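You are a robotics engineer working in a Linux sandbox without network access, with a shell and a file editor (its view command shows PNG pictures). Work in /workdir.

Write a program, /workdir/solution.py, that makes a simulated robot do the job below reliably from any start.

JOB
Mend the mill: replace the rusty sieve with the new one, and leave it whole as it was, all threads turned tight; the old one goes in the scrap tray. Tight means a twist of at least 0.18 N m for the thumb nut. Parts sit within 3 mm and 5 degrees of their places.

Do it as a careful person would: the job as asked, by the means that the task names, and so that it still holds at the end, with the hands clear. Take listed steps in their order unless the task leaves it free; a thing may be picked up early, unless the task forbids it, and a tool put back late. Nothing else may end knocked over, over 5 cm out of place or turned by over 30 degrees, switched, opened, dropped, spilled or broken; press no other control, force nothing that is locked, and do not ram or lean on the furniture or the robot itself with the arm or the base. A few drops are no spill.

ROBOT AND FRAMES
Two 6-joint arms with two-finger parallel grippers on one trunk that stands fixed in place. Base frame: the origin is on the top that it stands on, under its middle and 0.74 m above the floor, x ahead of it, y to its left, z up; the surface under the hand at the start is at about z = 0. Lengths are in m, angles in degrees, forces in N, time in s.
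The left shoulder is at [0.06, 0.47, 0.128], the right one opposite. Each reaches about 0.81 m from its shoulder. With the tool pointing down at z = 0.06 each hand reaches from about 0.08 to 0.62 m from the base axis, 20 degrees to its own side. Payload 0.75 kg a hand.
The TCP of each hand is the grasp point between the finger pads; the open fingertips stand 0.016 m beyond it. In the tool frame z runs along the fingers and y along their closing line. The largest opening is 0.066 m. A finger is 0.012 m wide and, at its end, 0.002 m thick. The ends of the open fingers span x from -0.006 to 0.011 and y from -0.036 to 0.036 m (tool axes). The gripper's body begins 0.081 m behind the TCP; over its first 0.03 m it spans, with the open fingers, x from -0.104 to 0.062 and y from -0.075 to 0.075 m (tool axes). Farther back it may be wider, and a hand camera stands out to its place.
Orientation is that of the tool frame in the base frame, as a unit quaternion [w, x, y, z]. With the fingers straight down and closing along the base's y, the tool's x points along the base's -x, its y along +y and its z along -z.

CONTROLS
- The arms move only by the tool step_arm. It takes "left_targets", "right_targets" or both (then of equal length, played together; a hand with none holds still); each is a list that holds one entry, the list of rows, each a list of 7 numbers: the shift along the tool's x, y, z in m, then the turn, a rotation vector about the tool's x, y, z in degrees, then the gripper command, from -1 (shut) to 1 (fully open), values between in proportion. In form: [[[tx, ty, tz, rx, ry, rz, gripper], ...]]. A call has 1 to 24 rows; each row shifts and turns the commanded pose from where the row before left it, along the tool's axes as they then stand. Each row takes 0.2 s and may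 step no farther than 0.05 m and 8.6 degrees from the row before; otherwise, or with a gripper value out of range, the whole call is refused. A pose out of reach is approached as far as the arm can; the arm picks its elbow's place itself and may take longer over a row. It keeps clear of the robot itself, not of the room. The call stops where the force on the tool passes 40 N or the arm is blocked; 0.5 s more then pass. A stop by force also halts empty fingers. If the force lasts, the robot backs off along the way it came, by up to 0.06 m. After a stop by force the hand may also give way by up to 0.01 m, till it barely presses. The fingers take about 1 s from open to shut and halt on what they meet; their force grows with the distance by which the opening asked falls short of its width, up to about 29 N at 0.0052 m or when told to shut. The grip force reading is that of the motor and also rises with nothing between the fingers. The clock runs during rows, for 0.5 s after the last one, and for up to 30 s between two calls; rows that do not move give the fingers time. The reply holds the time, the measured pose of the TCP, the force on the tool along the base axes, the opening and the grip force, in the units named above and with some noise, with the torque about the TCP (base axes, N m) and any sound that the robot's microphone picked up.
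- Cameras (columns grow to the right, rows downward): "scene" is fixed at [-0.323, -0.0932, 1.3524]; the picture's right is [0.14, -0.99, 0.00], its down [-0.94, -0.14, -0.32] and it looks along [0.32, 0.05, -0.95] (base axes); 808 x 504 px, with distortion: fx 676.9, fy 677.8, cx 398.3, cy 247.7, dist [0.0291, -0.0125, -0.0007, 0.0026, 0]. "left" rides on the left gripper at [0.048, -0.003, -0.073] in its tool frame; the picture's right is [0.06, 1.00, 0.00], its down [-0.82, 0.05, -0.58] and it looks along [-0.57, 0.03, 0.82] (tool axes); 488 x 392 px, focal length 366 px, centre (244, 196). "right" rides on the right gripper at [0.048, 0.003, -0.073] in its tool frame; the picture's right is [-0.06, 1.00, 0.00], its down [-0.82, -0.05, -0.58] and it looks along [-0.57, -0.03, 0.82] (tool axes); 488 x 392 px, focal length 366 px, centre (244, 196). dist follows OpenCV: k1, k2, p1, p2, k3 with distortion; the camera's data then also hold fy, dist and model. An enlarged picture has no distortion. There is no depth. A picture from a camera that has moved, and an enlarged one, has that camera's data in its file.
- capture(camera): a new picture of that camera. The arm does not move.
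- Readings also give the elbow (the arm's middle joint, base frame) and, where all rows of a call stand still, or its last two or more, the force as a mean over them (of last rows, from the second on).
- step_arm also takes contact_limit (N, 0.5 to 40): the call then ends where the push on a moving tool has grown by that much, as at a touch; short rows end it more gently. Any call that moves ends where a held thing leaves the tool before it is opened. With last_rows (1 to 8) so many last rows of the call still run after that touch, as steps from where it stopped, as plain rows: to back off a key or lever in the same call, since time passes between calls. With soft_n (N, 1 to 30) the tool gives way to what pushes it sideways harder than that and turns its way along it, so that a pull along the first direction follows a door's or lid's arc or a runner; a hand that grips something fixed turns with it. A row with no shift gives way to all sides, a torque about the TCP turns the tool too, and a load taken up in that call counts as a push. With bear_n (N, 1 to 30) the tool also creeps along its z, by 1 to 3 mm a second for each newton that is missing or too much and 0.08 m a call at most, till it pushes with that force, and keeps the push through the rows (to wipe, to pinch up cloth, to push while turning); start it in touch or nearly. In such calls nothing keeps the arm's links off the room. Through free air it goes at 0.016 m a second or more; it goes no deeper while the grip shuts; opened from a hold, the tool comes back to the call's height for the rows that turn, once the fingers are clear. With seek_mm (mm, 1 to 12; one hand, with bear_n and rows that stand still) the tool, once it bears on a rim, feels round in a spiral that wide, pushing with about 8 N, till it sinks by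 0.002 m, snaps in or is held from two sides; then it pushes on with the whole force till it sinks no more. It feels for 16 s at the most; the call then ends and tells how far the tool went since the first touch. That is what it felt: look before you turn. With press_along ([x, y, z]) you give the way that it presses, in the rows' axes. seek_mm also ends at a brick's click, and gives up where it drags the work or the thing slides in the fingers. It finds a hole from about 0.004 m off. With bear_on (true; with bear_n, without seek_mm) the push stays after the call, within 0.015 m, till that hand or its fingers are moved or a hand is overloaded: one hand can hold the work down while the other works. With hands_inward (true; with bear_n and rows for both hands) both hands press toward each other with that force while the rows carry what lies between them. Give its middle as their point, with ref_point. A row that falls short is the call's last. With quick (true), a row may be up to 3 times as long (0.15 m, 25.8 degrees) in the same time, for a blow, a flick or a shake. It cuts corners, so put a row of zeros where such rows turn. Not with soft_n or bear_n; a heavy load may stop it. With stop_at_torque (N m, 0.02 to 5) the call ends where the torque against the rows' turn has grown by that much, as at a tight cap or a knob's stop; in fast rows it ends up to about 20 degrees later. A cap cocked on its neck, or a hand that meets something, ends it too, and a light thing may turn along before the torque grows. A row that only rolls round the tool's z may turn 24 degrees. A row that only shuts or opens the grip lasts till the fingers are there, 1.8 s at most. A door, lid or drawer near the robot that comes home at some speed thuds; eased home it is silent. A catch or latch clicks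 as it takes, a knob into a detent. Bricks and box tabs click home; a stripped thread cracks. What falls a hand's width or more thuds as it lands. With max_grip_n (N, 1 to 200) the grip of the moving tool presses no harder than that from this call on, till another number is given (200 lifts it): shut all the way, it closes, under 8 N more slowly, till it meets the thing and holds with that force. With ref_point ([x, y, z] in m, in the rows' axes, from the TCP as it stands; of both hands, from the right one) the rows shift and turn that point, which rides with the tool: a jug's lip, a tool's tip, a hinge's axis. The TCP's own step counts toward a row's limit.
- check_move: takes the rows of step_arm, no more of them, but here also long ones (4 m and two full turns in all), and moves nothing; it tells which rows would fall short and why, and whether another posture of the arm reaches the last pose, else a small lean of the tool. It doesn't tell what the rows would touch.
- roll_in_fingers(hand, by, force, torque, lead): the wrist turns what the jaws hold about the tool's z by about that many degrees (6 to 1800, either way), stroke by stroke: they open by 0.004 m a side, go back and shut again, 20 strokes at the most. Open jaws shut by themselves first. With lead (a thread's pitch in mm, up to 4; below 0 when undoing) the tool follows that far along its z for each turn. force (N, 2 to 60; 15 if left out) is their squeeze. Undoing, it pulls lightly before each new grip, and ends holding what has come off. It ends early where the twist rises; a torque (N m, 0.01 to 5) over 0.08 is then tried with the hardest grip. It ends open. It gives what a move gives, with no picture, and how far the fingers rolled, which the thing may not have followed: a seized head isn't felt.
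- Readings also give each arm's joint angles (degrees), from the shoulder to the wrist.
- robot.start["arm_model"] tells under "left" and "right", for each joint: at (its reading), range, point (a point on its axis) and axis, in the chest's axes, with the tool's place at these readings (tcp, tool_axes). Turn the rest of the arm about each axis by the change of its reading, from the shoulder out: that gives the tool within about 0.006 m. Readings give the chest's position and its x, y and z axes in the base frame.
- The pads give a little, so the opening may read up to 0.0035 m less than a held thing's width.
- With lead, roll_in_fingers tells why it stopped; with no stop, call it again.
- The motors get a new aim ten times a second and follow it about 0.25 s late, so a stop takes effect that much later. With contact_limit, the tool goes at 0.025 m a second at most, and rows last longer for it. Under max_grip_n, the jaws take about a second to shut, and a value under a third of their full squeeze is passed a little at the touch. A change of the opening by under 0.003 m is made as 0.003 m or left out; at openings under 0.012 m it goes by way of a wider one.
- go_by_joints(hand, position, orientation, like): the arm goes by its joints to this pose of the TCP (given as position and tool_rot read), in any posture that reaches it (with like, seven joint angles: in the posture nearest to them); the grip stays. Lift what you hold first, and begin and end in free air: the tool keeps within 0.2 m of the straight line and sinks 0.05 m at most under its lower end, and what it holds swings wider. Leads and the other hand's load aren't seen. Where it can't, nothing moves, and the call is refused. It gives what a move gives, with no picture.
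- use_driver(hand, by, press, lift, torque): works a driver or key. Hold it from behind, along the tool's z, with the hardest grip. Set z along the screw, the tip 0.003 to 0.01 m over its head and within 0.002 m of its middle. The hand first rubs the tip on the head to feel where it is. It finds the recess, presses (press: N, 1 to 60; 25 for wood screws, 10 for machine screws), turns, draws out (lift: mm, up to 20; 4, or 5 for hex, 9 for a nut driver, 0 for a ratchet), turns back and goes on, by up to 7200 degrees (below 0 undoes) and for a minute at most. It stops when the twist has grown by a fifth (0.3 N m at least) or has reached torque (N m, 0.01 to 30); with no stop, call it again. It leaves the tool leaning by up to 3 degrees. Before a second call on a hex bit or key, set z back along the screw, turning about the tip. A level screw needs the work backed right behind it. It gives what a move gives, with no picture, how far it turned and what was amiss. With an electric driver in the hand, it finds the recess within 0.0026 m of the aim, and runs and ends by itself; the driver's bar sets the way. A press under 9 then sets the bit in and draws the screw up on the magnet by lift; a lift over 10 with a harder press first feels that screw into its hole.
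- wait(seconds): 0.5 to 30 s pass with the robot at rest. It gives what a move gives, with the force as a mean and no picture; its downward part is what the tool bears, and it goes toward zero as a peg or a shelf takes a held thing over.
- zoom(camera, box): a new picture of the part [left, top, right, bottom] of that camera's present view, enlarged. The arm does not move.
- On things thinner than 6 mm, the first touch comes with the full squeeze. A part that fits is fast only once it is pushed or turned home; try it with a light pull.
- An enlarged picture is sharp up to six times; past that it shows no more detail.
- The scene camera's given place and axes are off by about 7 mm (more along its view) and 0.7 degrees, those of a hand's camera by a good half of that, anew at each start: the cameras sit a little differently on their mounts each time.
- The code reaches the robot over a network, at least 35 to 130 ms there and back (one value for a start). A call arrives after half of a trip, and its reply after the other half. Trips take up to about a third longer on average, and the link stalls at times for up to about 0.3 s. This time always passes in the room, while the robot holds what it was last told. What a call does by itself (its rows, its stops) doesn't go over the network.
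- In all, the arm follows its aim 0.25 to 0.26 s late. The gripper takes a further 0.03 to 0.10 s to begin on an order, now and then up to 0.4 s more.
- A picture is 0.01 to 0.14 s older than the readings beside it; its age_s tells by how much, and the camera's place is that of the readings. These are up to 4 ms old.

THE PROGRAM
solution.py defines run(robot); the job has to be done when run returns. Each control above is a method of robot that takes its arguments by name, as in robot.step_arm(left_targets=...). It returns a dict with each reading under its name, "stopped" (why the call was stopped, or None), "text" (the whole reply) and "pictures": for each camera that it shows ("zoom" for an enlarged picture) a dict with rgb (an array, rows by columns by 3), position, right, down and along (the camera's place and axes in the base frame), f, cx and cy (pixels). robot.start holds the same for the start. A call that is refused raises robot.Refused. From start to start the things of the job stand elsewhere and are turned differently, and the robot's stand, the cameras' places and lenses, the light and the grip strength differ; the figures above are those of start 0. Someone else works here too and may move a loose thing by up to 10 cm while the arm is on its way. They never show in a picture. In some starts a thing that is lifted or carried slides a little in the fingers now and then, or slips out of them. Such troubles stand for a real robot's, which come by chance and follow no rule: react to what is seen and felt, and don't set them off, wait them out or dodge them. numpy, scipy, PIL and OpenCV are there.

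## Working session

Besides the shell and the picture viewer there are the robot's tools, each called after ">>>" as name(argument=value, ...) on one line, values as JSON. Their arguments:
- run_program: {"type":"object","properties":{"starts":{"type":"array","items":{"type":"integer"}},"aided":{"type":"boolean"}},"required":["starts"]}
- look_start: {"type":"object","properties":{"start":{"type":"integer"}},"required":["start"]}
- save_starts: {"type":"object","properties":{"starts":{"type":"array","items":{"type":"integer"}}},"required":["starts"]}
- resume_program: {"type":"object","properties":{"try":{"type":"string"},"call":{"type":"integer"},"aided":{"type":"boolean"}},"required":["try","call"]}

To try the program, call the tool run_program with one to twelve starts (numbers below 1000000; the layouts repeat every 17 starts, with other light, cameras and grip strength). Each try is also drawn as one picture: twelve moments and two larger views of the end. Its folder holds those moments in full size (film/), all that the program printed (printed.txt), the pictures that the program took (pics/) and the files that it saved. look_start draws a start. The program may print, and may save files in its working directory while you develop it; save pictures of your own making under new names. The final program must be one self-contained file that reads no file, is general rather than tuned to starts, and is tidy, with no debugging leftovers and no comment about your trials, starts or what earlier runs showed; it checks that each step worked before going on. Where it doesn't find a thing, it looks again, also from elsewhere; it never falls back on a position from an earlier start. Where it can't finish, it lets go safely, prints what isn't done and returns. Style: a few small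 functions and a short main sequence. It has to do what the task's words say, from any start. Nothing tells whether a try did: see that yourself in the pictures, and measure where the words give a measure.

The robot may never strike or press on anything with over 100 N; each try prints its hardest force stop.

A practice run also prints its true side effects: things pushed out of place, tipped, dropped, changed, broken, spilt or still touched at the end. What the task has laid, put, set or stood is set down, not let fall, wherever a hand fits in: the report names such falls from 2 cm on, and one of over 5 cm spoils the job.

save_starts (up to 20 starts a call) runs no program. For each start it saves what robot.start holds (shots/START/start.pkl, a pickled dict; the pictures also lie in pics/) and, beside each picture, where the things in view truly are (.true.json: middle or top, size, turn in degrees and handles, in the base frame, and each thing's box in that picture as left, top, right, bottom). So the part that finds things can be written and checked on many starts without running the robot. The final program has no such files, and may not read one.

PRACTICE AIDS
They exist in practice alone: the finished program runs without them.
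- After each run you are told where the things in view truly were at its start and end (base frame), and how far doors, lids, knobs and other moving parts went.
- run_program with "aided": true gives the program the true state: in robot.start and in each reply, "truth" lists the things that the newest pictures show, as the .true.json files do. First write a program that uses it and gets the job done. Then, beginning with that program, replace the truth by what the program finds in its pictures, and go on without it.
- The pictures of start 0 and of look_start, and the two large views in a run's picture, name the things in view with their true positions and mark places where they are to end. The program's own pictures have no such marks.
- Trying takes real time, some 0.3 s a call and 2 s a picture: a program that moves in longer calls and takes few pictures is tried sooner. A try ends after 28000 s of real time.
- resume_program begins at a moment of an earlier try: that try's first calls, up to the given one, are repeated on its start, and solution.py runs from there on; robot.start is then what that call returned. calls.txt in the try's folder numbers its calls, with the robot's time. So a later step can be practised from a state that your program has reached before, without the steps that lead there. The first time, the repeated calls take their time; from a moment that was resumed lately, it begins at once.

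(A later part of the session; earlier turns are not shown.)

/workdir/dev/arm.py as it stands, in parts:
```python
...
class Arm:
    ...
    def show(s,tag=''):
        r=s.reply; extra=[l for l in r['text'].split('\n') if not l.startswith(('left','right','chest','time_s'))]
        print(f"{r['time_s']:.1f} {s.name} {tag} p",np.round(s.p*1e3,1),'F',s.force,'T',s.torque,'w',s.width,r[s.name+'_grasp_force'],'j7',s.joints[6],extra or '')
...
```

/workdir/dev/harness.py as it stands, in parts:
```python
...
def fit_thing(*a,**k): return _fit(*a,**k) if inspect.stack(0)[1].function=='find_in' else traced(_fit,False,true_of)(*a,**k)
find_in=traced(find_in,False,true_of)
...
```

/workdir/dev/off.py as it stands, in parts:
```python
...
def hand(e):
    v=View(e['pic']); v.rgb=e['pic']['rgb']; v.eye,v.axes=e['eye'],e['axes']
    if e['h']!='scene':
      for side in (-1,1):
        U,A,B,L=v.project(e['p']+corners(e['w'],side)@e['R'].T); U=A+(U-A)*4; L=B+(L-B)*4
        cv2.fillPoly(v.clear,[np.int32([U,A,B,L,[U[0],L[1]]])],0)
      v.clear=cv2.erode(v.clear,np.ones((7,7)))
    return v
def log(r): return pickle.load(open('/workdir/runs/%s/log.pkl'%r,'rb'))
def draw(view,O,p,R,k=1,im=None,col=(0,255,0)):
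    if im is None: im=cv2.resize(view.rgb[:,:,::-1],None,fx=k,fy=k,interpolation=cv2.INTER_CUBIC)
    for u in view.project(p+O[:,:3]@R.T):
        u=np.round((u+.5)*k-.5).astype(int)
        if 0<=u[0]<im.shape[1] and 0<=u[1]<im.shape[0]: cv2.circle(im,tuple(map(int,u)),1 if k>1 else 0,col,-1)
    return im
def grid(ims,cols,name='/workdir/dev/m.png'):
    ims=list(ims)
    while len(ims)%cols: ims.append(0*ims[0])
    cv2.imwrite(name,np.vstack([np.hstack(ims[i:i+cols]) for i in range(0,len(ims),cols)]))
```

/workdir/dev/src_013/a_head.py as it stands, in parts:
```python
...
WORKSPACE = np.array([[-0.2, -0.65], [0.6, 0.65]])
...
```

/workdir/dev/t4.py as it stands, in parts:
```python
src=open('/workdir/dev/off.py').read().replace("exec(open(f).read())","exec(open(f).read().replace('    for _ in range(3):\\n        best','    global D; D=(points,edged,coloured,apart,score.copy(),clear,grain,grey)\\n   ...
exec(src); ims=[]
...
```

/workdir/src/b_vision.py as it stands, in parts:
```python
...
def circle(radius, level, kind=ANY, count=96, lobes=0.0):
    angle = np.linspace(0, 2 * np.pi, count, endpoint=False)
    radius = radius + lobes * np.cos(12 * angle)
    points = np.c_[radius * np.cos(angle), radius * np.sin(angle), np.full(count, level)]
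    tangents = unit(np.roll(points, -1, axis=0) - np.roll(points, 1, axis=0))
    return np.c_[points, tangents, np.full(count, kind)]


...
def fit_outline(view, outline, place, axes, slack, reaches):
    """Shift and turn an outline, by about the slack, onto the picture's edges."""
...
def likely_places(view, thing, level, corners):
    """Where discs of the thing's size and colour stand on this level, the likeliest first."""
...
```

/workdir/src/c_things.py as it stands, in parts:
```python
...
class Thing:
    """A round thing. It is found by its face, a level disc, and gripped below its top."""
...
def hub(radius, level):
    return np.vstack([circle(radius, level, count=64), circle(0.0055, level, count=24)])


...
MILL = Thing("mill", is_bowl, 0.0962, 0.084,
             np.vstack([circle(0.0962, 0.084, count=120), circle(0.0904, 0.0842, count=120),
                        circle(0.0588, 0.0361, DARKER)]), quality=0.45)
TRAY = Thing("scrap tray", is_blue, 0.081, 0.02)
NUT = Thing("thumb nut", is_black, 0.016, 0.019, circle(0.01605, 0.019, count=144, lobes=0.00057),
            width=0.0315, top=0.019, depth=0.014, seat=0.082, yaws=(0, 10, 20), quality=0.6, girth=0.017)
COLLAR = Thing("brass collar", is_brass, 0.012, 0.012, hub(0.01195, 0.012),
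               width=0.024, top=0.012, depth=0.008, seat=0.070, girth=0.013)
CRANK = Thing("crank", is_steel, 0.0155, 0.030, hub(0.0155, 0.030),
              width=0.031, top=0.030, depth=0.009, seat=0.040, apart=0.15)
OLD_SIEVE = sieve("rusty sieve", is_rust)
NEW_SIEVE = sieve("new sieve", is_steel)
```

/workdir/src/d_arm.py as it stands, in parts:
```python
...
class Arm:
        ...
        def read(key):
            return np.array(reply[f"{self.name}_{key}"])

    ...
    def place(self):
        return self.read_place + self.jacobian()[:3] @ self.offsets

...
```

```bash
cd /workdir && cat > dev/show.py <<'EOF'
# usage: show.py cols scale run:idx ...   (draws logged fits)
import sys
exec(open('/workdir/dev/off.py').read())
TH={t.name:t for t in (MILL,TRAY,NUT,COLLAR,CRANK,OLD_SIEVE,NEW_SIEVE)}
cols,k=int(sys.argv[1]),float(sys.argv[2]); ims=[]; C={}
for a in sys.argv[3:]:
    r,ii=a.split(':'); r=r.replace('_','_start'); L=C.setdefault(r,None) or log(r); C[r]=L
    for i in map(int,ii.split(',')):
        e=L[i]; v=hand(e); kk=k*488/v.rgb.shape[1]
        im=cv2.resize(v.rgb[:,:,::-1],None,fx=kk,fy=kk,interpolation=cv2.INTER_CUBIC if kk>1 else cv2.INTER_AREA); txt=''
        for n,f in e.get('fits',[]):
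            if f and n in TH and TH[n].outline is not None: draw(v,TH[n].outline[::2],f[0],f[1],kk,im)
            txt+=' %s'%(f and round(f[2],2))
        cv2.putText(im,'%s:%d %s%s'%(r[9:],i,e['tag'][:24],txt),(3,14),0,0.5,(0,255,0),1)
        o=np.zeros((int(392*k),int(488*k),3),np.uint8); h,w=min(o.shape[0],im.shape[0]),min(o.shape[1],im.shape[1]); o[:h,:w]=im[:h,:w]; ims.append(o)
grid(ims,cols)
EOF
for s in 0 5 8 10 12; do grep -E 'fit_thing crank|find_in crank' runs/018_start$s/printed.txt | head -5 | cut -c1-150; echo; done;  grep -E 'find_in brass' runs/018_start2/printed.txt | head -5 | cut -c1-150
```

```text
 305.9 #260 . . < fit_thing crank [206.7  71.2  39.7] = Fit([206.5  70.2  40.4] tilt 0.1 q 0.25 seen 1.00) pic 54 true [198  58  38] yaw -100.0 tilt 1
 322.0 #271 . . . < find_in crank -0.0003565 = None pic 55 true [198  58  38] yaw -100.0 tilt 1
 327.0 #274 . . . . < find_in crank 0 = None pic 56 true [198  58  38] yaw -100.0 tilt 1
 327.0 #275 . . . . < find_in crank 0 = Fit([496.1 590.   -0. ] tilt 0.7 q 0.59 seen 1.00) pic 57 true [198  58  38] yaw -100.0 tilt 1
 332.4 #279 . . . < find_in crank -0.0003565 = None pic 58 true [198  58  38] yaw -100.0 tilt 1

 305.7 #279 . . < fit_thing crank [180.6  56.2  39.3] = Fit([179.3  55.8  40.2] tilt 0.2 q 0.39 seen 1.00) pic 54 true [173  48  38] yaw -119.0 tilt 1
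 322.1 #291 . . . < find_in crank -0.0007585 = None pic 55 true [173  48  38] yaw -119.0 tilt 1
 327.8 #295 . . . . < find_in crank 0 = Fit([  53.7 -196.6    2.7] tilt 0.9 q 0.61 seen 1.00) pic 56 true [173  48  38] yaw -119.0 tilt 1
 335.5 #300 . . . < find_in crank -0.0007585 = None pic 57 true [173  48  38] yaw -119.0 tilt 1
 341.2 #303 . . . . < find_in crank 0 = Fit([  47.9 -201.2    1.4] tilt 0.9 q 0.61 seen 1.00) pic 58 true [173  48  38] yaw -119.0 tilt 1

 291.1 #262 . . < fit_thing crank [197.7 -16.   39.8] = Fit([197.6 -16.7  40.3] tilt 0.0 q 0.36 seen 1.00) pic 47 true [190 -29  38] yaw -107.0 tilt 1
 307.6 #273 . . . < find_in crank -0.0009871 = None pic 48 true [190 -29  38] yaw -107.0 tilt 1
 312.6 #276 . . . . < find_in crank 0 = None pic 49 true [190 -29  38] yaw -107.0 tilt 1
 312.6 #277 . . . . < find_in crank 0 = Fit([469.3 558.7   2.5] tilt 0.7 q 0.52 seen 1.00) pic 50 true [190 -29  38] yaw -107.0 tilt 1
 320.2 #283 . . . < find_in crank -0.0009871 = Fit([513.1 448.   -1.2] tilt 0.1 q 0.59 seen 0.78) pic 51 true [190 -29  38] yaw -107.0 tilt 1

 296.5 #283 . . < fit_thing crank [155.3  38.3  39.3] = Fit([156.4  39.5  41.4] tilt 0.2 q 0.77 seen 1.00) pic 54 true [157  28  38] yaw -112.0 tilt 1
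 316.6 #301 . . < fit_thing crank [381.  269.4  53. ] = Fit([380.  270.2  53.6] tilt 0.5 q 0.86 seen 0.72) pic 55 true [396 258  49] yaw -51.0 tilt 0
 449.1 #431 . . . < find_in crank -0.00116 = None pic 72 true [392 257   0] yaw -52.0 tilt 0
 453.3 #435 . . . . < find_in crank 0 = Fit([374.  265.1   4.3] tilt 1.4 q 0.70 seen 1.00) pic 73 true [392 257   0] yaw -52.0 tilt 0
 457.7 #439 . . . < find_in crank -0.00116 = None pic 74 true [392 257   0] yaw -52.0 tilt 0

 316.2 #309 . . < fit_thing crank [157.   56.1  39.3] = Fit([156.8  57.2  41.7] tilt 0.2 q 0.90 seen 1.00) pic 55 true [154  47  38] yaw -110.0 tilt 1
 337.1 #327 . . < fit_thing crank [282.9 480.4  49.1] = Fit([281.4 480.1  49.1] tilt 0.1 q 0.83 seen 0.74) pic 56 true [298 475  46] yaw -18.0 tilt 0
 471.8 #456 . . . < find_in crank -0.0008067 = None pic 73 true [263 434   0] yaw -21.0 tilt 0
 474.9 #459 . . . . < find_in crank 0 = Fit([247.4 436.9   2.5] tilt 3.2 q 0.73 seen 1.00) pic 74 true [263 434   0] yaw -21.0 tilt 0
 477.8 #462 . . . < find_in crank -0.0008067 = None pic 75 true [263 434   0] yaw -21.0 tilt 0

 295.7 #272 . . . < find_in brass collar -0.001246 = None pic 51 true [200  72  39] yaw -104.0 tilt 180
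 302.5 #277 . . . . < find_in brass collar 0 = None pic 52 true [200  72  39] yaw -104.0 tilt 180
 302.5 #278 . . . . < find_in brass collar 0 = Fit([221.7  83.9   1.3] tilt 1.2 q 0.94 seen 1.00) pic 53 true [200  72  39] yaw -104.0 tilt 180
 308.9 #282 . . . < find_in brass collar -0.001246 = None pic 54 true [200  72  39] yaw -104.0 tilt 180
 314.6 #286 . . . . < find_in brass collar 0 = None pic 55 true [200  72  39] yaw -104.0 tilt 180
```

```bash
cd /workdir && python3 dev/show.py 3 1.1 018_0:54 018_5:54 018_8:47 018_10:54,72 018_12:73 018_1:75 018_2:51,53
```

```text
(no output)
```

View /workdir/dev/m.png

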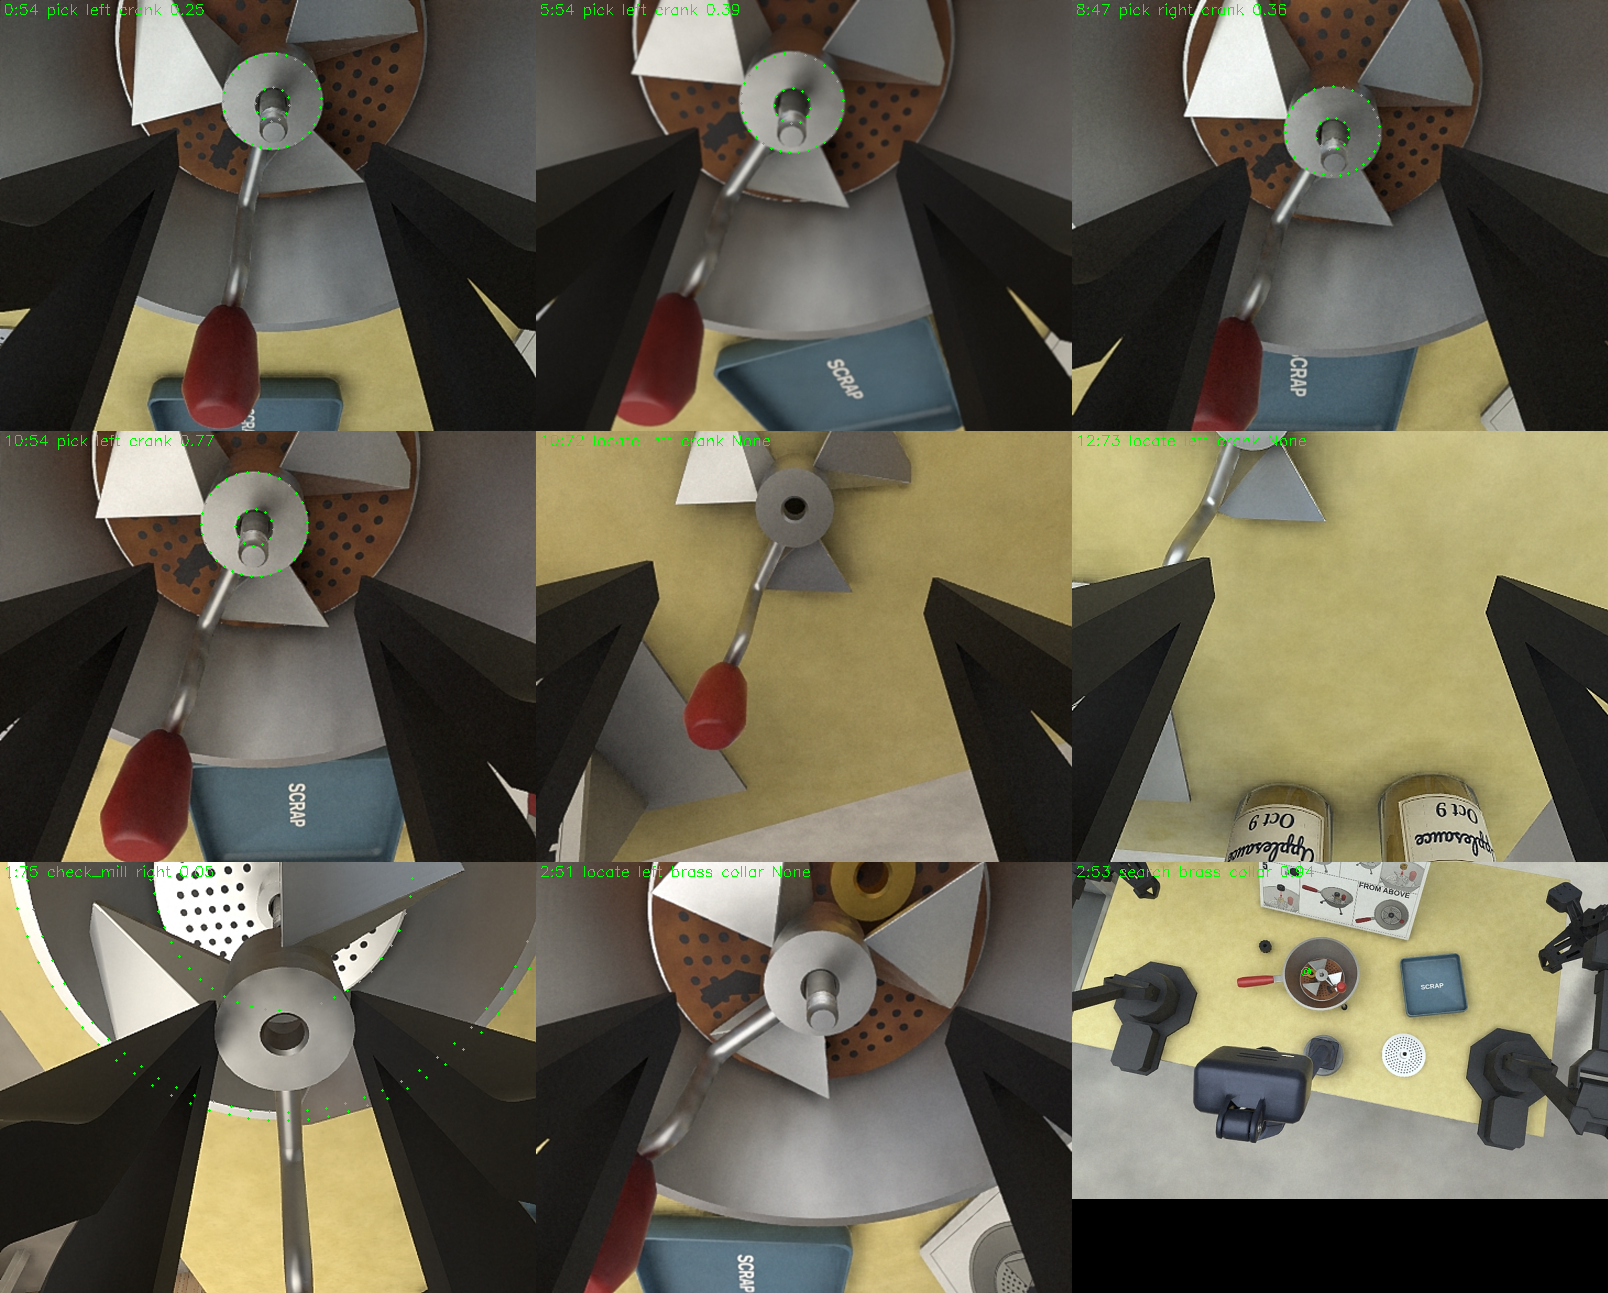

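```bash
cd /workdir && for s in 1 9 10 12; do awk '/> slip_on/{f=1} f{print} /< seat_error/{if(f)exit}' runs/018_start$s/printed.txt | grep -E 'sink|fit_thing|hold|seat_error.*=' | cut -c12-260; echo; done; for s in 2 8; do grep -E 'fit_thing thumb|roll.* -1|sink' runs/018_start$s/printed.txt | head -24 | sed -E 's/fit_thing thumb nut \[[^]]*\] =//' | cut -c16-150; done
```

```text
 . . < fit_thing new sieve [197.9 -79.  121.9] = Fit([197.9 -78.8 121.6] tilt 0.5 q 0.81 seen 0.46) pic 65 true [192 -77 121] yaw 54.0 tilt 0
 . . hold [ 8.2  0.  24.4] -> [ 8.5  0.1 24.6] w 0.0201 tilt [-0.3 -0.4 -0. ]
 . . . < fit_thing mill [198.  -77.    0.1] = Fit([197.9 -76.4   0.2] tilt 0.0 q 0.70 seen 0.04) pic 66 true [ 200 -123    0] yaw 99.0 tilt 0
 . . < sink left [198.7 -79.7 121. ] = None 0.4,-1.1,11.7|7,2 0.4,-0.1,8.0|6,2 0.3,0.3,3.8|6,2 0.5,-0.1,2.3|8,3 0.3,0.6,0.3|8,2
 . . < sink left [198.7 -79.7 113. ] = None 0.6,-0.4,4.8|12,2 0.3,0.1,3.2|12,4 0.3,0.1,3.1|14,4 0.2,0.1,3.1|16,6 0.1,0.2,3.1|18,6 0.1,-0.3,2.9|20,9 -0.3,-0.1,0.4|22,3
 . . < sink left [198.7 -79.7  62. ] = None -0.7,-0.6,49.3|32,5 -0.6,-0.8,42.6|37,7 -0.5,-0.6,30.6|37,7 -1.0,-0.9,18.0|37,6 -0.4,-1.5,9.3|37,7 0.4,-0.9,4.1|37,6 0.0,-1.2,3.3|37,6 0.2,-1.2,1.8|36,5 0.3,-0.9,0.5|37,12 0.4,-0.9,0.4|39,14 0.2,-0.3,0.2|4
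 . . . < fit_thing mill [198.  -77.    0.1] = Fit([198.9 -80.1  -0.1] tilt 0.1 q 0.74 seen 0.23) pic 67 true [ 201 -125    0] yaw 99.0 tilt 0
 . . < fit_thing new sieve [198.9 -80.3  35.9] = Fit([198.  -78.3  37. ] tilt 0.2 q 0.68 seen 0.59) pic 68 true [192 -77  36] yaw 51.0 tilt 0
 . < seat_error left new sieve = 0.002446

 . . < fit_thing new sieve [189.1  90.5 123.1] = Fit([189.   90.3 123.3] tilt 0.9 q 0.74 seen 0.45) pic 66 true [189  91 121] yaw -65.0 tilt 1
 . . hold [ 9.9 -0.  24.7] -> [10.   0.1 24.4] w 0.02 tilt [-0.8  0.5  0. ]
 . . . < fit_thing mill [188.6  87.9   1. ] = Fit([188.8  88.6   0.9] tilt 0.0 q 0.70 seen 0.04) pic 67 true [181 137   0] yaw -83.0 tilt 0
 . . < sink right [189.5  91.  122.2] = None 0.2,0.5,12.5|8,4 0.5,0.5,10.1|11,3 0.3,-0.6,4.5|9,2 0.6,0.7,3.8|13,3 0.2,-0.4,0.9|10,2 0.2,-0.5,0.9|12,1 0.3,-0.0,1.1|14,2 0.4,0.1,-1.0|14,2
 . . < sink right [189.5  91.  114.2] = None 0.6,0.5,6.4|17,2 0.6,0.9,4.9|18,2 -0.7,0.4,0.8|17,2 -0.8,0.1,-0.2|16,2
 . . < sink right [189.5  91.   63.2] = None 0.0,0.2,43.9|21,3 -0.1,0.6,41.2|31,3 -0.2,0.7,34.5|36,6 -0.0,0.3,21.7|35,4 -0.1,0.9,11.8|36,6 0.3,1.2,6.3|37,6 0.6,1.3,4.1|37,6 0.3,1.0,2.3|35,4 1.0,0.9,0.4|34,10 1.0,0.8,0.4|36,11 0.9,0.8,0.4|38,7 0.9,0.
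 . . . < fit_thing mill [188.6  87.9   1. ] = Fit([189.2  89.4   1. ] tilt 0.3 q 0.86 seen 0.24) pic 68 true [181 137   0] yaw -83.0 tilt 0
 . . < fit_thing new sieve [188.9  89.2  37. ] = Fit([188.4  86.7  38.1] tilt 0.1 q 0.64 seen 0.59) pic 69 true [188  87  36] yaw -66.0 tilt 0
 . < seat_error right new sieve = 0.002781

 . . < fit_thing new sieve [165.3  41.9 120.5] = Fit([165.2  41.2 121.3] tilt 0.6 q 0.84 seen 0.45) pic 66 true [166  41 120] yaw -33.0 tilt 1
 . . hold [ 4.6  0.  24.6] -> [ 5.2  0.  23.7] w 0.0188 tilt [ 0.1  0.6 -0. ]
 . . . < fit_thing mill [163.5  40.6  -0.4] = Fit([163.7  41.   -0.2] tilt 0.1 q 1.00 seen 0.07) pic 67 true [164  90   0] yaw -92.0 tilt 0
 . . < sink right [164.1  43.8 118.6] = None -0.0,0.2,10.8|14,3 -0.3,-0.1,5.7|14,2 -0.5,0.1,3.8|15,3 -0.7,0.1,2.8|16,3 -0.4,0.4,1.4|17,2 0.2,0.1,0.9|17,3 0.3,0.3,0.6|18,3
 . . < sink right [164.1  43.8 110.6] = None 0.2,-0.3,4.4|18,2 0.3,0.6,3.8|20,3 -0.5,0.2,1.5|19,2 -0.5,0.2,1.1|20,2 -0.6,-0.2,0.2|20,4
 . . < sink right [164.1  43.8  59.6] = None -0.3,0.8,45.4|26,4 -0.7,1.0,37.3|30,4 -0.9,1.0,26.1|31,4 -1.0,1.1,15.6|32,5 -1.1,1.0,9.0|34,6 -1.1,0.8,4.6|35,6 -1.2,0.3,1.1|34,2 -1.1,0.3,0.9|36,4 -1.1,0.3,0.7|38,7 -1.0,0.4,0.7|40,11 -0.7,0.6,0.7|42,16
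 . . . < fit_thing mill [163.5  40.6  -0.4] = Fit([163.6  42.   -0.2] tilt 0.3 q 0.96 seen 0.24) pic 68 true [165  90   0] yaw -92.0 tilt 0
 . . < fit_thing new sieve [163.3  41.7  35.8] = Fit([163.3  40.   37.8] tilt 0.4 q 0.71 seen 0.61) pic 69 true [165  40  36] yaw -33.0 tilt 0
 . < seat_error right new sieve = 0.002628

 . . < fit_thing new sieve [151.2  60.7 112.4] = Fit([151.3  61.  113.1] tilt 1.2 q 0.83 seen 0.41) pic 67 true [159  63 112] yaw -122.0 tilt 1
 . . hold [ 5.7  0.  24.1] -> [ 5.3 -0.1 23.4] w 0.0189 tilt [-1.  -0.6 -0. ]
 . . . < fit_thing mill [152.1  59.7  -0.7] = Fit([153.   62.   -0.4] tilt 0.0 q 0.79 seen 0.07) pic 68 true [158 111   0] yaw -90.0 tilt 0
 . . < sink right [152.4  61.9 118.2] = None -1.8,0.9,15.7|-11,2 0.1,0.6,9.5|-9,2 0.1,-0.6,4.0|-10,1 0.1,0.0,1.9|-8,3 0.2,0.2,0.3|-7,1
 . . < sink right [152.4  61.9 110.2] = None 0.1,-0.2,5.2|-5,1 -0.1,0.3,2.8|-3,3 -0.4,0.5,2.2|-1,3 -0.4,0.5,2.2|2,1 -0.4,0.4,2.1|4,-1 -0.3,-0.1,-1.1|5,3
 . . < sink right [152.4  61.9  59.2] = None -0.2,-0.3,42.7|15,5 -0.4,0.5,30.7|18,6 -0.3,0.7,18.8|21,5 0.1,0.7,10.4|22,6 -0.2,0.7,5.6|23,5 -0.1,-0.0,1.9|22,6 0.2,0.3,1.1|23,11 0.3,0.6,1.1|25,12 0.3,0.6,1.1|27,16
 . . . < fit_thing mill [152.1  59.7  -0.7] = Fit([153.7  62.1  -0.5] tilt 0.3 q 0.88 seen 0.24) pic 69 true [159 111   0] yaw -89.0 tilt 0
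 . . < fit_thing new sieve [153.5  61.8  35.5] = Fit([152.6  59.7  37.2] tilt 0.3 q 0.64 seen 0.60) pic 70 true [160  62  36] yaw -122.0 tilt 0
 . < seat_error right new sieve = 0.002824

<  Fit([206.   62.5  80.1] tilt 0.3 q 0.85 seen 1.00) pic 31 true [195  56  82] yaw -104.0 tilt 0
< sink left [206.   62.4 101.1] = None -1.4,0.0,32.7|11,6 -0.2,-0.4,20.8|11,6 -0.2,-0.4,11.0|12,7 -0.4,0.4,3.8|11,4 0.1,-0.6,2.4|12,6 0
roll left -175.3 = None twist -0.01 push 2 w 0.0286
<  Fit([205.8  62.   80.9] tilt 0.2 q 0.92 seen 1.00) pic 32 true [195  56  83] yaw 62.0 tilt 0
roll left -175.9 = None twist -0.16 push 9 w 0.0286
<  Fit([205.8  61.6  81.3] tilt 0.3 q 0.94 seen 1.00) pic 33 true [195  56  83] yaw -120.0 tilt 0
 roll left -174.8 = None twist -0.06 push 2 w 0.0286
 <  Fit([206.   61.5  82.2] tilt 0.3 q 0.91 seen 1.00) pic 34 true [195  56  84] yaw 59.0 tilt 0
 roll left -174.7 = None twist -0.14 push 9 w 0.0286
 <  Fit([205.7  59.3  82.7] tilt 0.2 q 0.95 seen 1.00) pic 35 true [195  53  84] yaw -120.0 tilt 0
 < sink left [205.8  59.2 103.7] = None
 roll left -174.8 = None twist -0.06 push 9 w 0.0287
 <  Fit([205.7  58.7  83.2] tilt 0.3 q 0.90 seen 1.00) pic 36 true [195  53  85] yaw 59.0 tilt 0
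 roll left -174.6 = None twist -0.11 push 8 w 0.0286
 <  Fit([205.9  58.7  84. ] tilt 0.3 q 0.97 seen 1.00) pic 37 true [195  53  86] yaw -121.0 tilt 0
 roll left -174.6 = None twist -0.15 push 8 w 0.0286
 <  Fit([204.9  55.1  84.9] tilt 0.3 q 0.93 seen 1.00) pic 38 true [194  50  86] yaw 60.0 tilt 0
 < sink left [205.   55.1 105.9] = None 0.3,1.0,3.7|8,-3 0.5,0.2,1.6|7,-3 0.2,-1.2,1.3|9,3 -0.3,-0.0,-1.6|9,5 -0.6,0.9,-1.8|6,-2 -0.6,0
 roll left -174.4 = None twist -0.15 push 8 w 0.0286
 roll left 172.8 = None twist -0.02 push -1 w 0.0456
 <  Fit([204.7  52.2  85. ] tilt 0.2 q 0.90 seen 1.00) pic 39 true [194  47  87] yaw -121.0 tilt 0
 < sink left [204.7  52.2 106. ] = None 0.4,0.3,2.9|6,-3 0.2,-0.1,0.6|7,-3
 roll left -174.6 = None twist 0.00 push -1 w 0.0287
 <  Fit([204.6  52.3  85.6] tilt 0.2 q 0.89 seen 1.00) pic 40 true [194  47  87] yaw 59.0 tilt 0
<  Fit([187.6 -23.7  80.6] tilt 0.1 q 0.90 seen 1.00) pic 23 true [186 -22  82] yaw -94.0 tilt 0
< sink right [187.7 -23.8 101.6] = None -1.8,0.6,33.7|12,7 -0.0,0.0,21.7|13,5 0.7,0.8,11.2|13,6 0.9,0.3,5.6|13,6 0.7,-0.8,3.0|14,6 -0.3
roll right -171.2 = None twist -0.03 push 4 w 0.0288
<  Fit([187.7 -23.7  82.6] tilt 0.3 q 0.88 seen 1.00) pic 24 true [186 -22  83] yaw 69.0 tilt 0
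roll right -171.8 = None twist -0.07 push 4 w 0.0288
roll right 170.7 = None twist 0.01 push -1 w 0.0456
<  Fit([189.3 -23.3  83.1] tilt 0.2 q 0.92 seen 1.00) pic 25 true [188 -22  83] yaw -116.0 tilt 0
roll right -171.5 = None twist -0.10 push 5 w 0.0288
<  Fit([189.7 -22.5  83.7] tilt 0.2 q 0.88 seen 1.00) pic 26 true [188 -21  84] yaw 65.0 tilt 0
roll right -171 = None twist -0.03 push 4 w 0.0288
roll right 170 = None twist -0.01 push -1 w 0.0458
<  Fit([190.4 -22.9  84.4] tilt 0.2 q 0.90 seen 1.00) pic 27 true [188 -21  84] yaw -116.0 tilt 0
roll right -170.8 = None twist -0.08 push 0 w 0.0292
<  Fit([190.7 -22.6  84.9] tilt 0.2 q 0.94 seen 1.00) pic 28 true [189 -21  85] yaw 61.0 tilt 0
< sink right [190.7 -22.5 105.9] = None
roll right -170.9 = None twist -0.08 push 7 w 0.0300
 <  Fit([190.7 -22.5  85.5] tilt 0.3 q 0.85 seen 1.00) pic 29 true [189 -21  86] yaw -127.0 tilt 0
 roll right -170.6 = None twist -0.02 push 4 w 0.0308
 <  Fit([190.7 -22.5  86.1] tilt 0.2 q 0.91 seen 1.00) pic 30 true [189 -21  86] yaw 42.0 tilt 0
 roll right -170.6 = None twist -0.06 push 9 w 0.0288
 <  Fit([193.2 -20.3  86.7] tilt 0.2 q 0.96 seen 1.00) pic 31 true [192 -19  87] yaw -155.0 tilt 0
 roll right -170.3 = None twist 0.00 push 4 w 0.0286
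 <  Fit([193.  -20.3  87.3] tilt 0.2 q 0.94 seen 1.00) pic 32 true [191 -19  87] yaw 22.0 tilt 0
 < sink right [193.  -20.3 108.3] = None 0.1,-1.2,3.4|9,-4 0.4,-0.8,1.2|9,-4 -0.2,0.3,0.8|10,-3 0.5,-0.4,3.4|9,-3 0.6,0.2,1.7|7,-0 0.6,
```

```bash
cd /workdir && python3 - <<'EOF'
s=open('src/c_things.py').read()
a=s.index('CRANK = Thing'); b=s.index('OLD_SIEVE =')
s=s[:a]+'''CRANK = Thing("crank", is_steel, 0.016, 0.032, hub(0.016, 0.032),
              width=0.032, top=0.032, depth=0.009, seat=0.038, apart=0.15, girth=0.03)
'''+s[b:]
open('src/c_things.py','w').write(s)
EOF
cat > dev/t6.py <<'EOF'
exec(open('dev/off.py').read())
import sys
for r in sorted(glob.glob('runs/018_start*')):
    n=0
    for i,e in enumerate(log(r[5:])):
        if e['h']=='scene' or 'crank' not in e['tag'] or 'search' in e['tag']: continue
        t={t['name']:t for t in e['truth'] or []}.get('paddle crank')
        if not t or n>3: continue
        v=hand(e); v.surveyed=True; n+=1
        f0=e['fits'][0][1]
        if 'pick' in e['tag']:
            f=fit_thing(v,CRANK,np.r_[f0[0][:2],t['foot_top_z'][0]-0.0007])
            g=fit_outline(v,circle(0.016,0.032),f.place,f.axes,np.array([.004,.004,.01,.5,.5,0]),(5,3,2,2))
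            print(r[9:],i,e['tag'],f.place*1e3,round(f.quality,2),g.place[2].round(4),round(g.quality,2))
        elif t['foot_top_z'][0]<0.01:
            f=find_in(v,CRANK,0); print(r[9:],i,e['tag'],f and (f.place*1e3,round(f.quality,2)),len(list(likely_places(v,CRANK,0,WORKSPACE))))
e=log('018_start10')[72]; v=hand(e); print(v.tones[50,235],v.tones[95,235],v.tones[150,300])
EOF
python3 dev/t6.py | sed 's/np.float64//g'
```

```text
start0 54 pick left crank [206.42  70.24  38.25] 0.92 0.0387 0.98
start1 53 pick right crank [196.55 -74.19  37.87] 0.94 0.038 0.99
start1 71 locate right crank (array([ 286.53, -384.27,   -0.87]), (0.95)) 3
start1 73 pick right crank [ 286.74 -383.91   -1.83] 0.94 -0.0019 0.94
start1 79 locate right crank (array([ 286.79, -384.22,   -1.13]), (0.95)) 3
start10 54 pick left crank [156.35  38.9   37.2 ] 0.92 0.0373 0.97
start10 72 locate left crank (array([376.48, 268.75,  -0.12]), (0.82)) 3
start10 74 locate left crank (array([376.36, 268.43,   0.2 ]), (0.91)) 3
start10 76 locate left crank (array([376.84, 268.2 ,   0.46]), (0.88)) 3
start11 54 pick left crank [171.02  20.38  37.7 ] 0.94 0.0379 0.97
start12 55 pick left crank [156.96  56.51  37.26] 0.95 0.0373 0.97
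start12 73 locate left crank (array([554.34, 447.17,  -0.03]), (0.57)) 3
start12 75 locate left crank (array([247.68, 439.61,  -1.03]), (0.91)) 3
start12 77 locate left crank (array([247.41, 439.27,  -1.13]), (0.83)) 3
start14 48 pick right crank [ 199.02 -108.25   38.37] 0.91 0.0388 0.91
start15 55 pick left crank [236.64  64.69  38.25] 0.85 0.0387 0.92
start5 54 pick left crank [179.29  56.12  37.81] 0.89 0.0385 0.96
start6 54 pick left crank [181.99  41.21  37.63] 0.91 0.0378 0.93
start8 47 pick right crank [197.8  -17.17  38.32] 0.89 0.039 0.86
start9 54 pick left crank [191.53  87.82  37.81] 0.91 0.0381 0.98
start9 72 locate left crank (array([336.43, 480.15,  -1.26]), (0.85)) 3
start9 74 pick left crank [336.9  479.82  -1.87] 0.91 -0.0024 0.89
start9 80 locate left crank (array([336.52, 479.95,  -1.12]), (0.81)) 3
[117.89   0.06   0.05] [106.58   0.08   0.04] [132.95   0.41   0.11]
```

```bash
cd /workdir && cat > dev/t7.py <<'EOF'
exec(open('dev/off.py').read())
import collections,re
D=collections.defaultdict(list)
C={'sieve':[(0.056,0.004),(0.0105,0.0245),(0.0055,0.0245)],'collar':[(0.01195,0.012),(0.0055,0.012)],'crank':[(0.016,0.032),(0.0055,0.032)]}
for r in sorted(glob.glob('runs/018_start*')):
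    for i,e in enumerate(log(r[5:])):
        if e['h']=='scene' or not e.get('fits'): continue
        n,f=e['fits'][0]; k=n.split()[-1]
        if k not in C or not f or not re.match('pick|set_down|slip_on',e['tag']): continue
        t={t['name']:t for t in e['truth'] or []}.get('paddle crank' if k=='crank' else n)
        v=hand(e); z=t['foot_top_z'][0]-0.0005
        for rad,lev in C[k]:
            g=fit_outline(v,circle(rad,lev,count=120),np.r_[f[0][:2],f[0][2]-0.003*(k=='crank')],f[1],np.array([.004,.004,.02,.1,.1,0]),(5,3,2,2))
            d=v.eye[2]-z-lev; 
            if g.quality>0.4: D[n,e['tag'][:4],rad].append((rad*d/(v.eye[2]-g.place[2]-lev)*1e3,g.quality,f[2]))
for k in sorted(D): a=np.array(D[k]); print(k,len(a),np.median(a,0),a[:,0].std().round(2))
EOF
python3 dev/t7.py
```

```text
('brass collar', 'pick', 0.0055) 12 [5.52 0.76 0.87] 0.1
('brass collar', 'pick', 0.01195) 12 [11.86  0.83  0.87] 0.1
('brass collar', 'set_', 0.0055) 11 [5.6  0.77 0.81] 0.09
('brass collar', 'set_', 0.01195) 11 [12.08  1.    0.81] 0.19
('crank', 'pick', 0.0055) 21 [5.48 0.8  0.8 ] 0.37
('crank', 'pick', 0.016) 21 [15.93  0.93  0.8 ] 0.15
('crank', 'set_', 0.0055) 14 [5.53 0.73 0.88] 0.12
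('crank', 'set_', 0.016) 14 [15.92  0.97  0.88] 0.21
('crank', 'slip', 0.0055) 10 [5.61 0.97 0.9 ] 0.25
('crank', 'slip', 0.016) 10 [16.03  0.82  0.9 ] 0.16
('new sieve', 'pick', 0.0055) 4 [5.46 0.97 0.87] 0.27
('new sieve', 'pick', 0.0105) 4 [10.53  0.67  0.87] 0.27
('new sieve', 'pick', 0.056) 4 [56.36  1.    0.87] 0.47
('new sieve', 'slip', 0.0055) 4 [5.68 0.96 0.82] 0.12
('new sieve', 'slip', 0.0105) 4 [10.85  0.53  0.82] 0.21
('new sieve', 'slip', 0.056) 4 [57.07  0.89  0.82] 0.41
('rusty sieve', 'pick', 0.0055) 4 [5.56 0.73 0.73] 0.04
('rusty sieve', 'pick', 0.0105) 4 [10.52  0.53  0.73] 0.16
('rusty sieve', 'pick', 0.056) 4 [56.31  0.89  0.73] 0.55
('rusty sieve', 'set_', 0.0055) 4 [5.57 0.74 0.9 ] 0.05
('rusty sieve', 'set_', 0.0105) 4 [10.68  0.9   0.9 ] 0.05
('rusty sieve', 'set_', 0.056) 4 [56.85  0.95  0.9 ] 0.21
```

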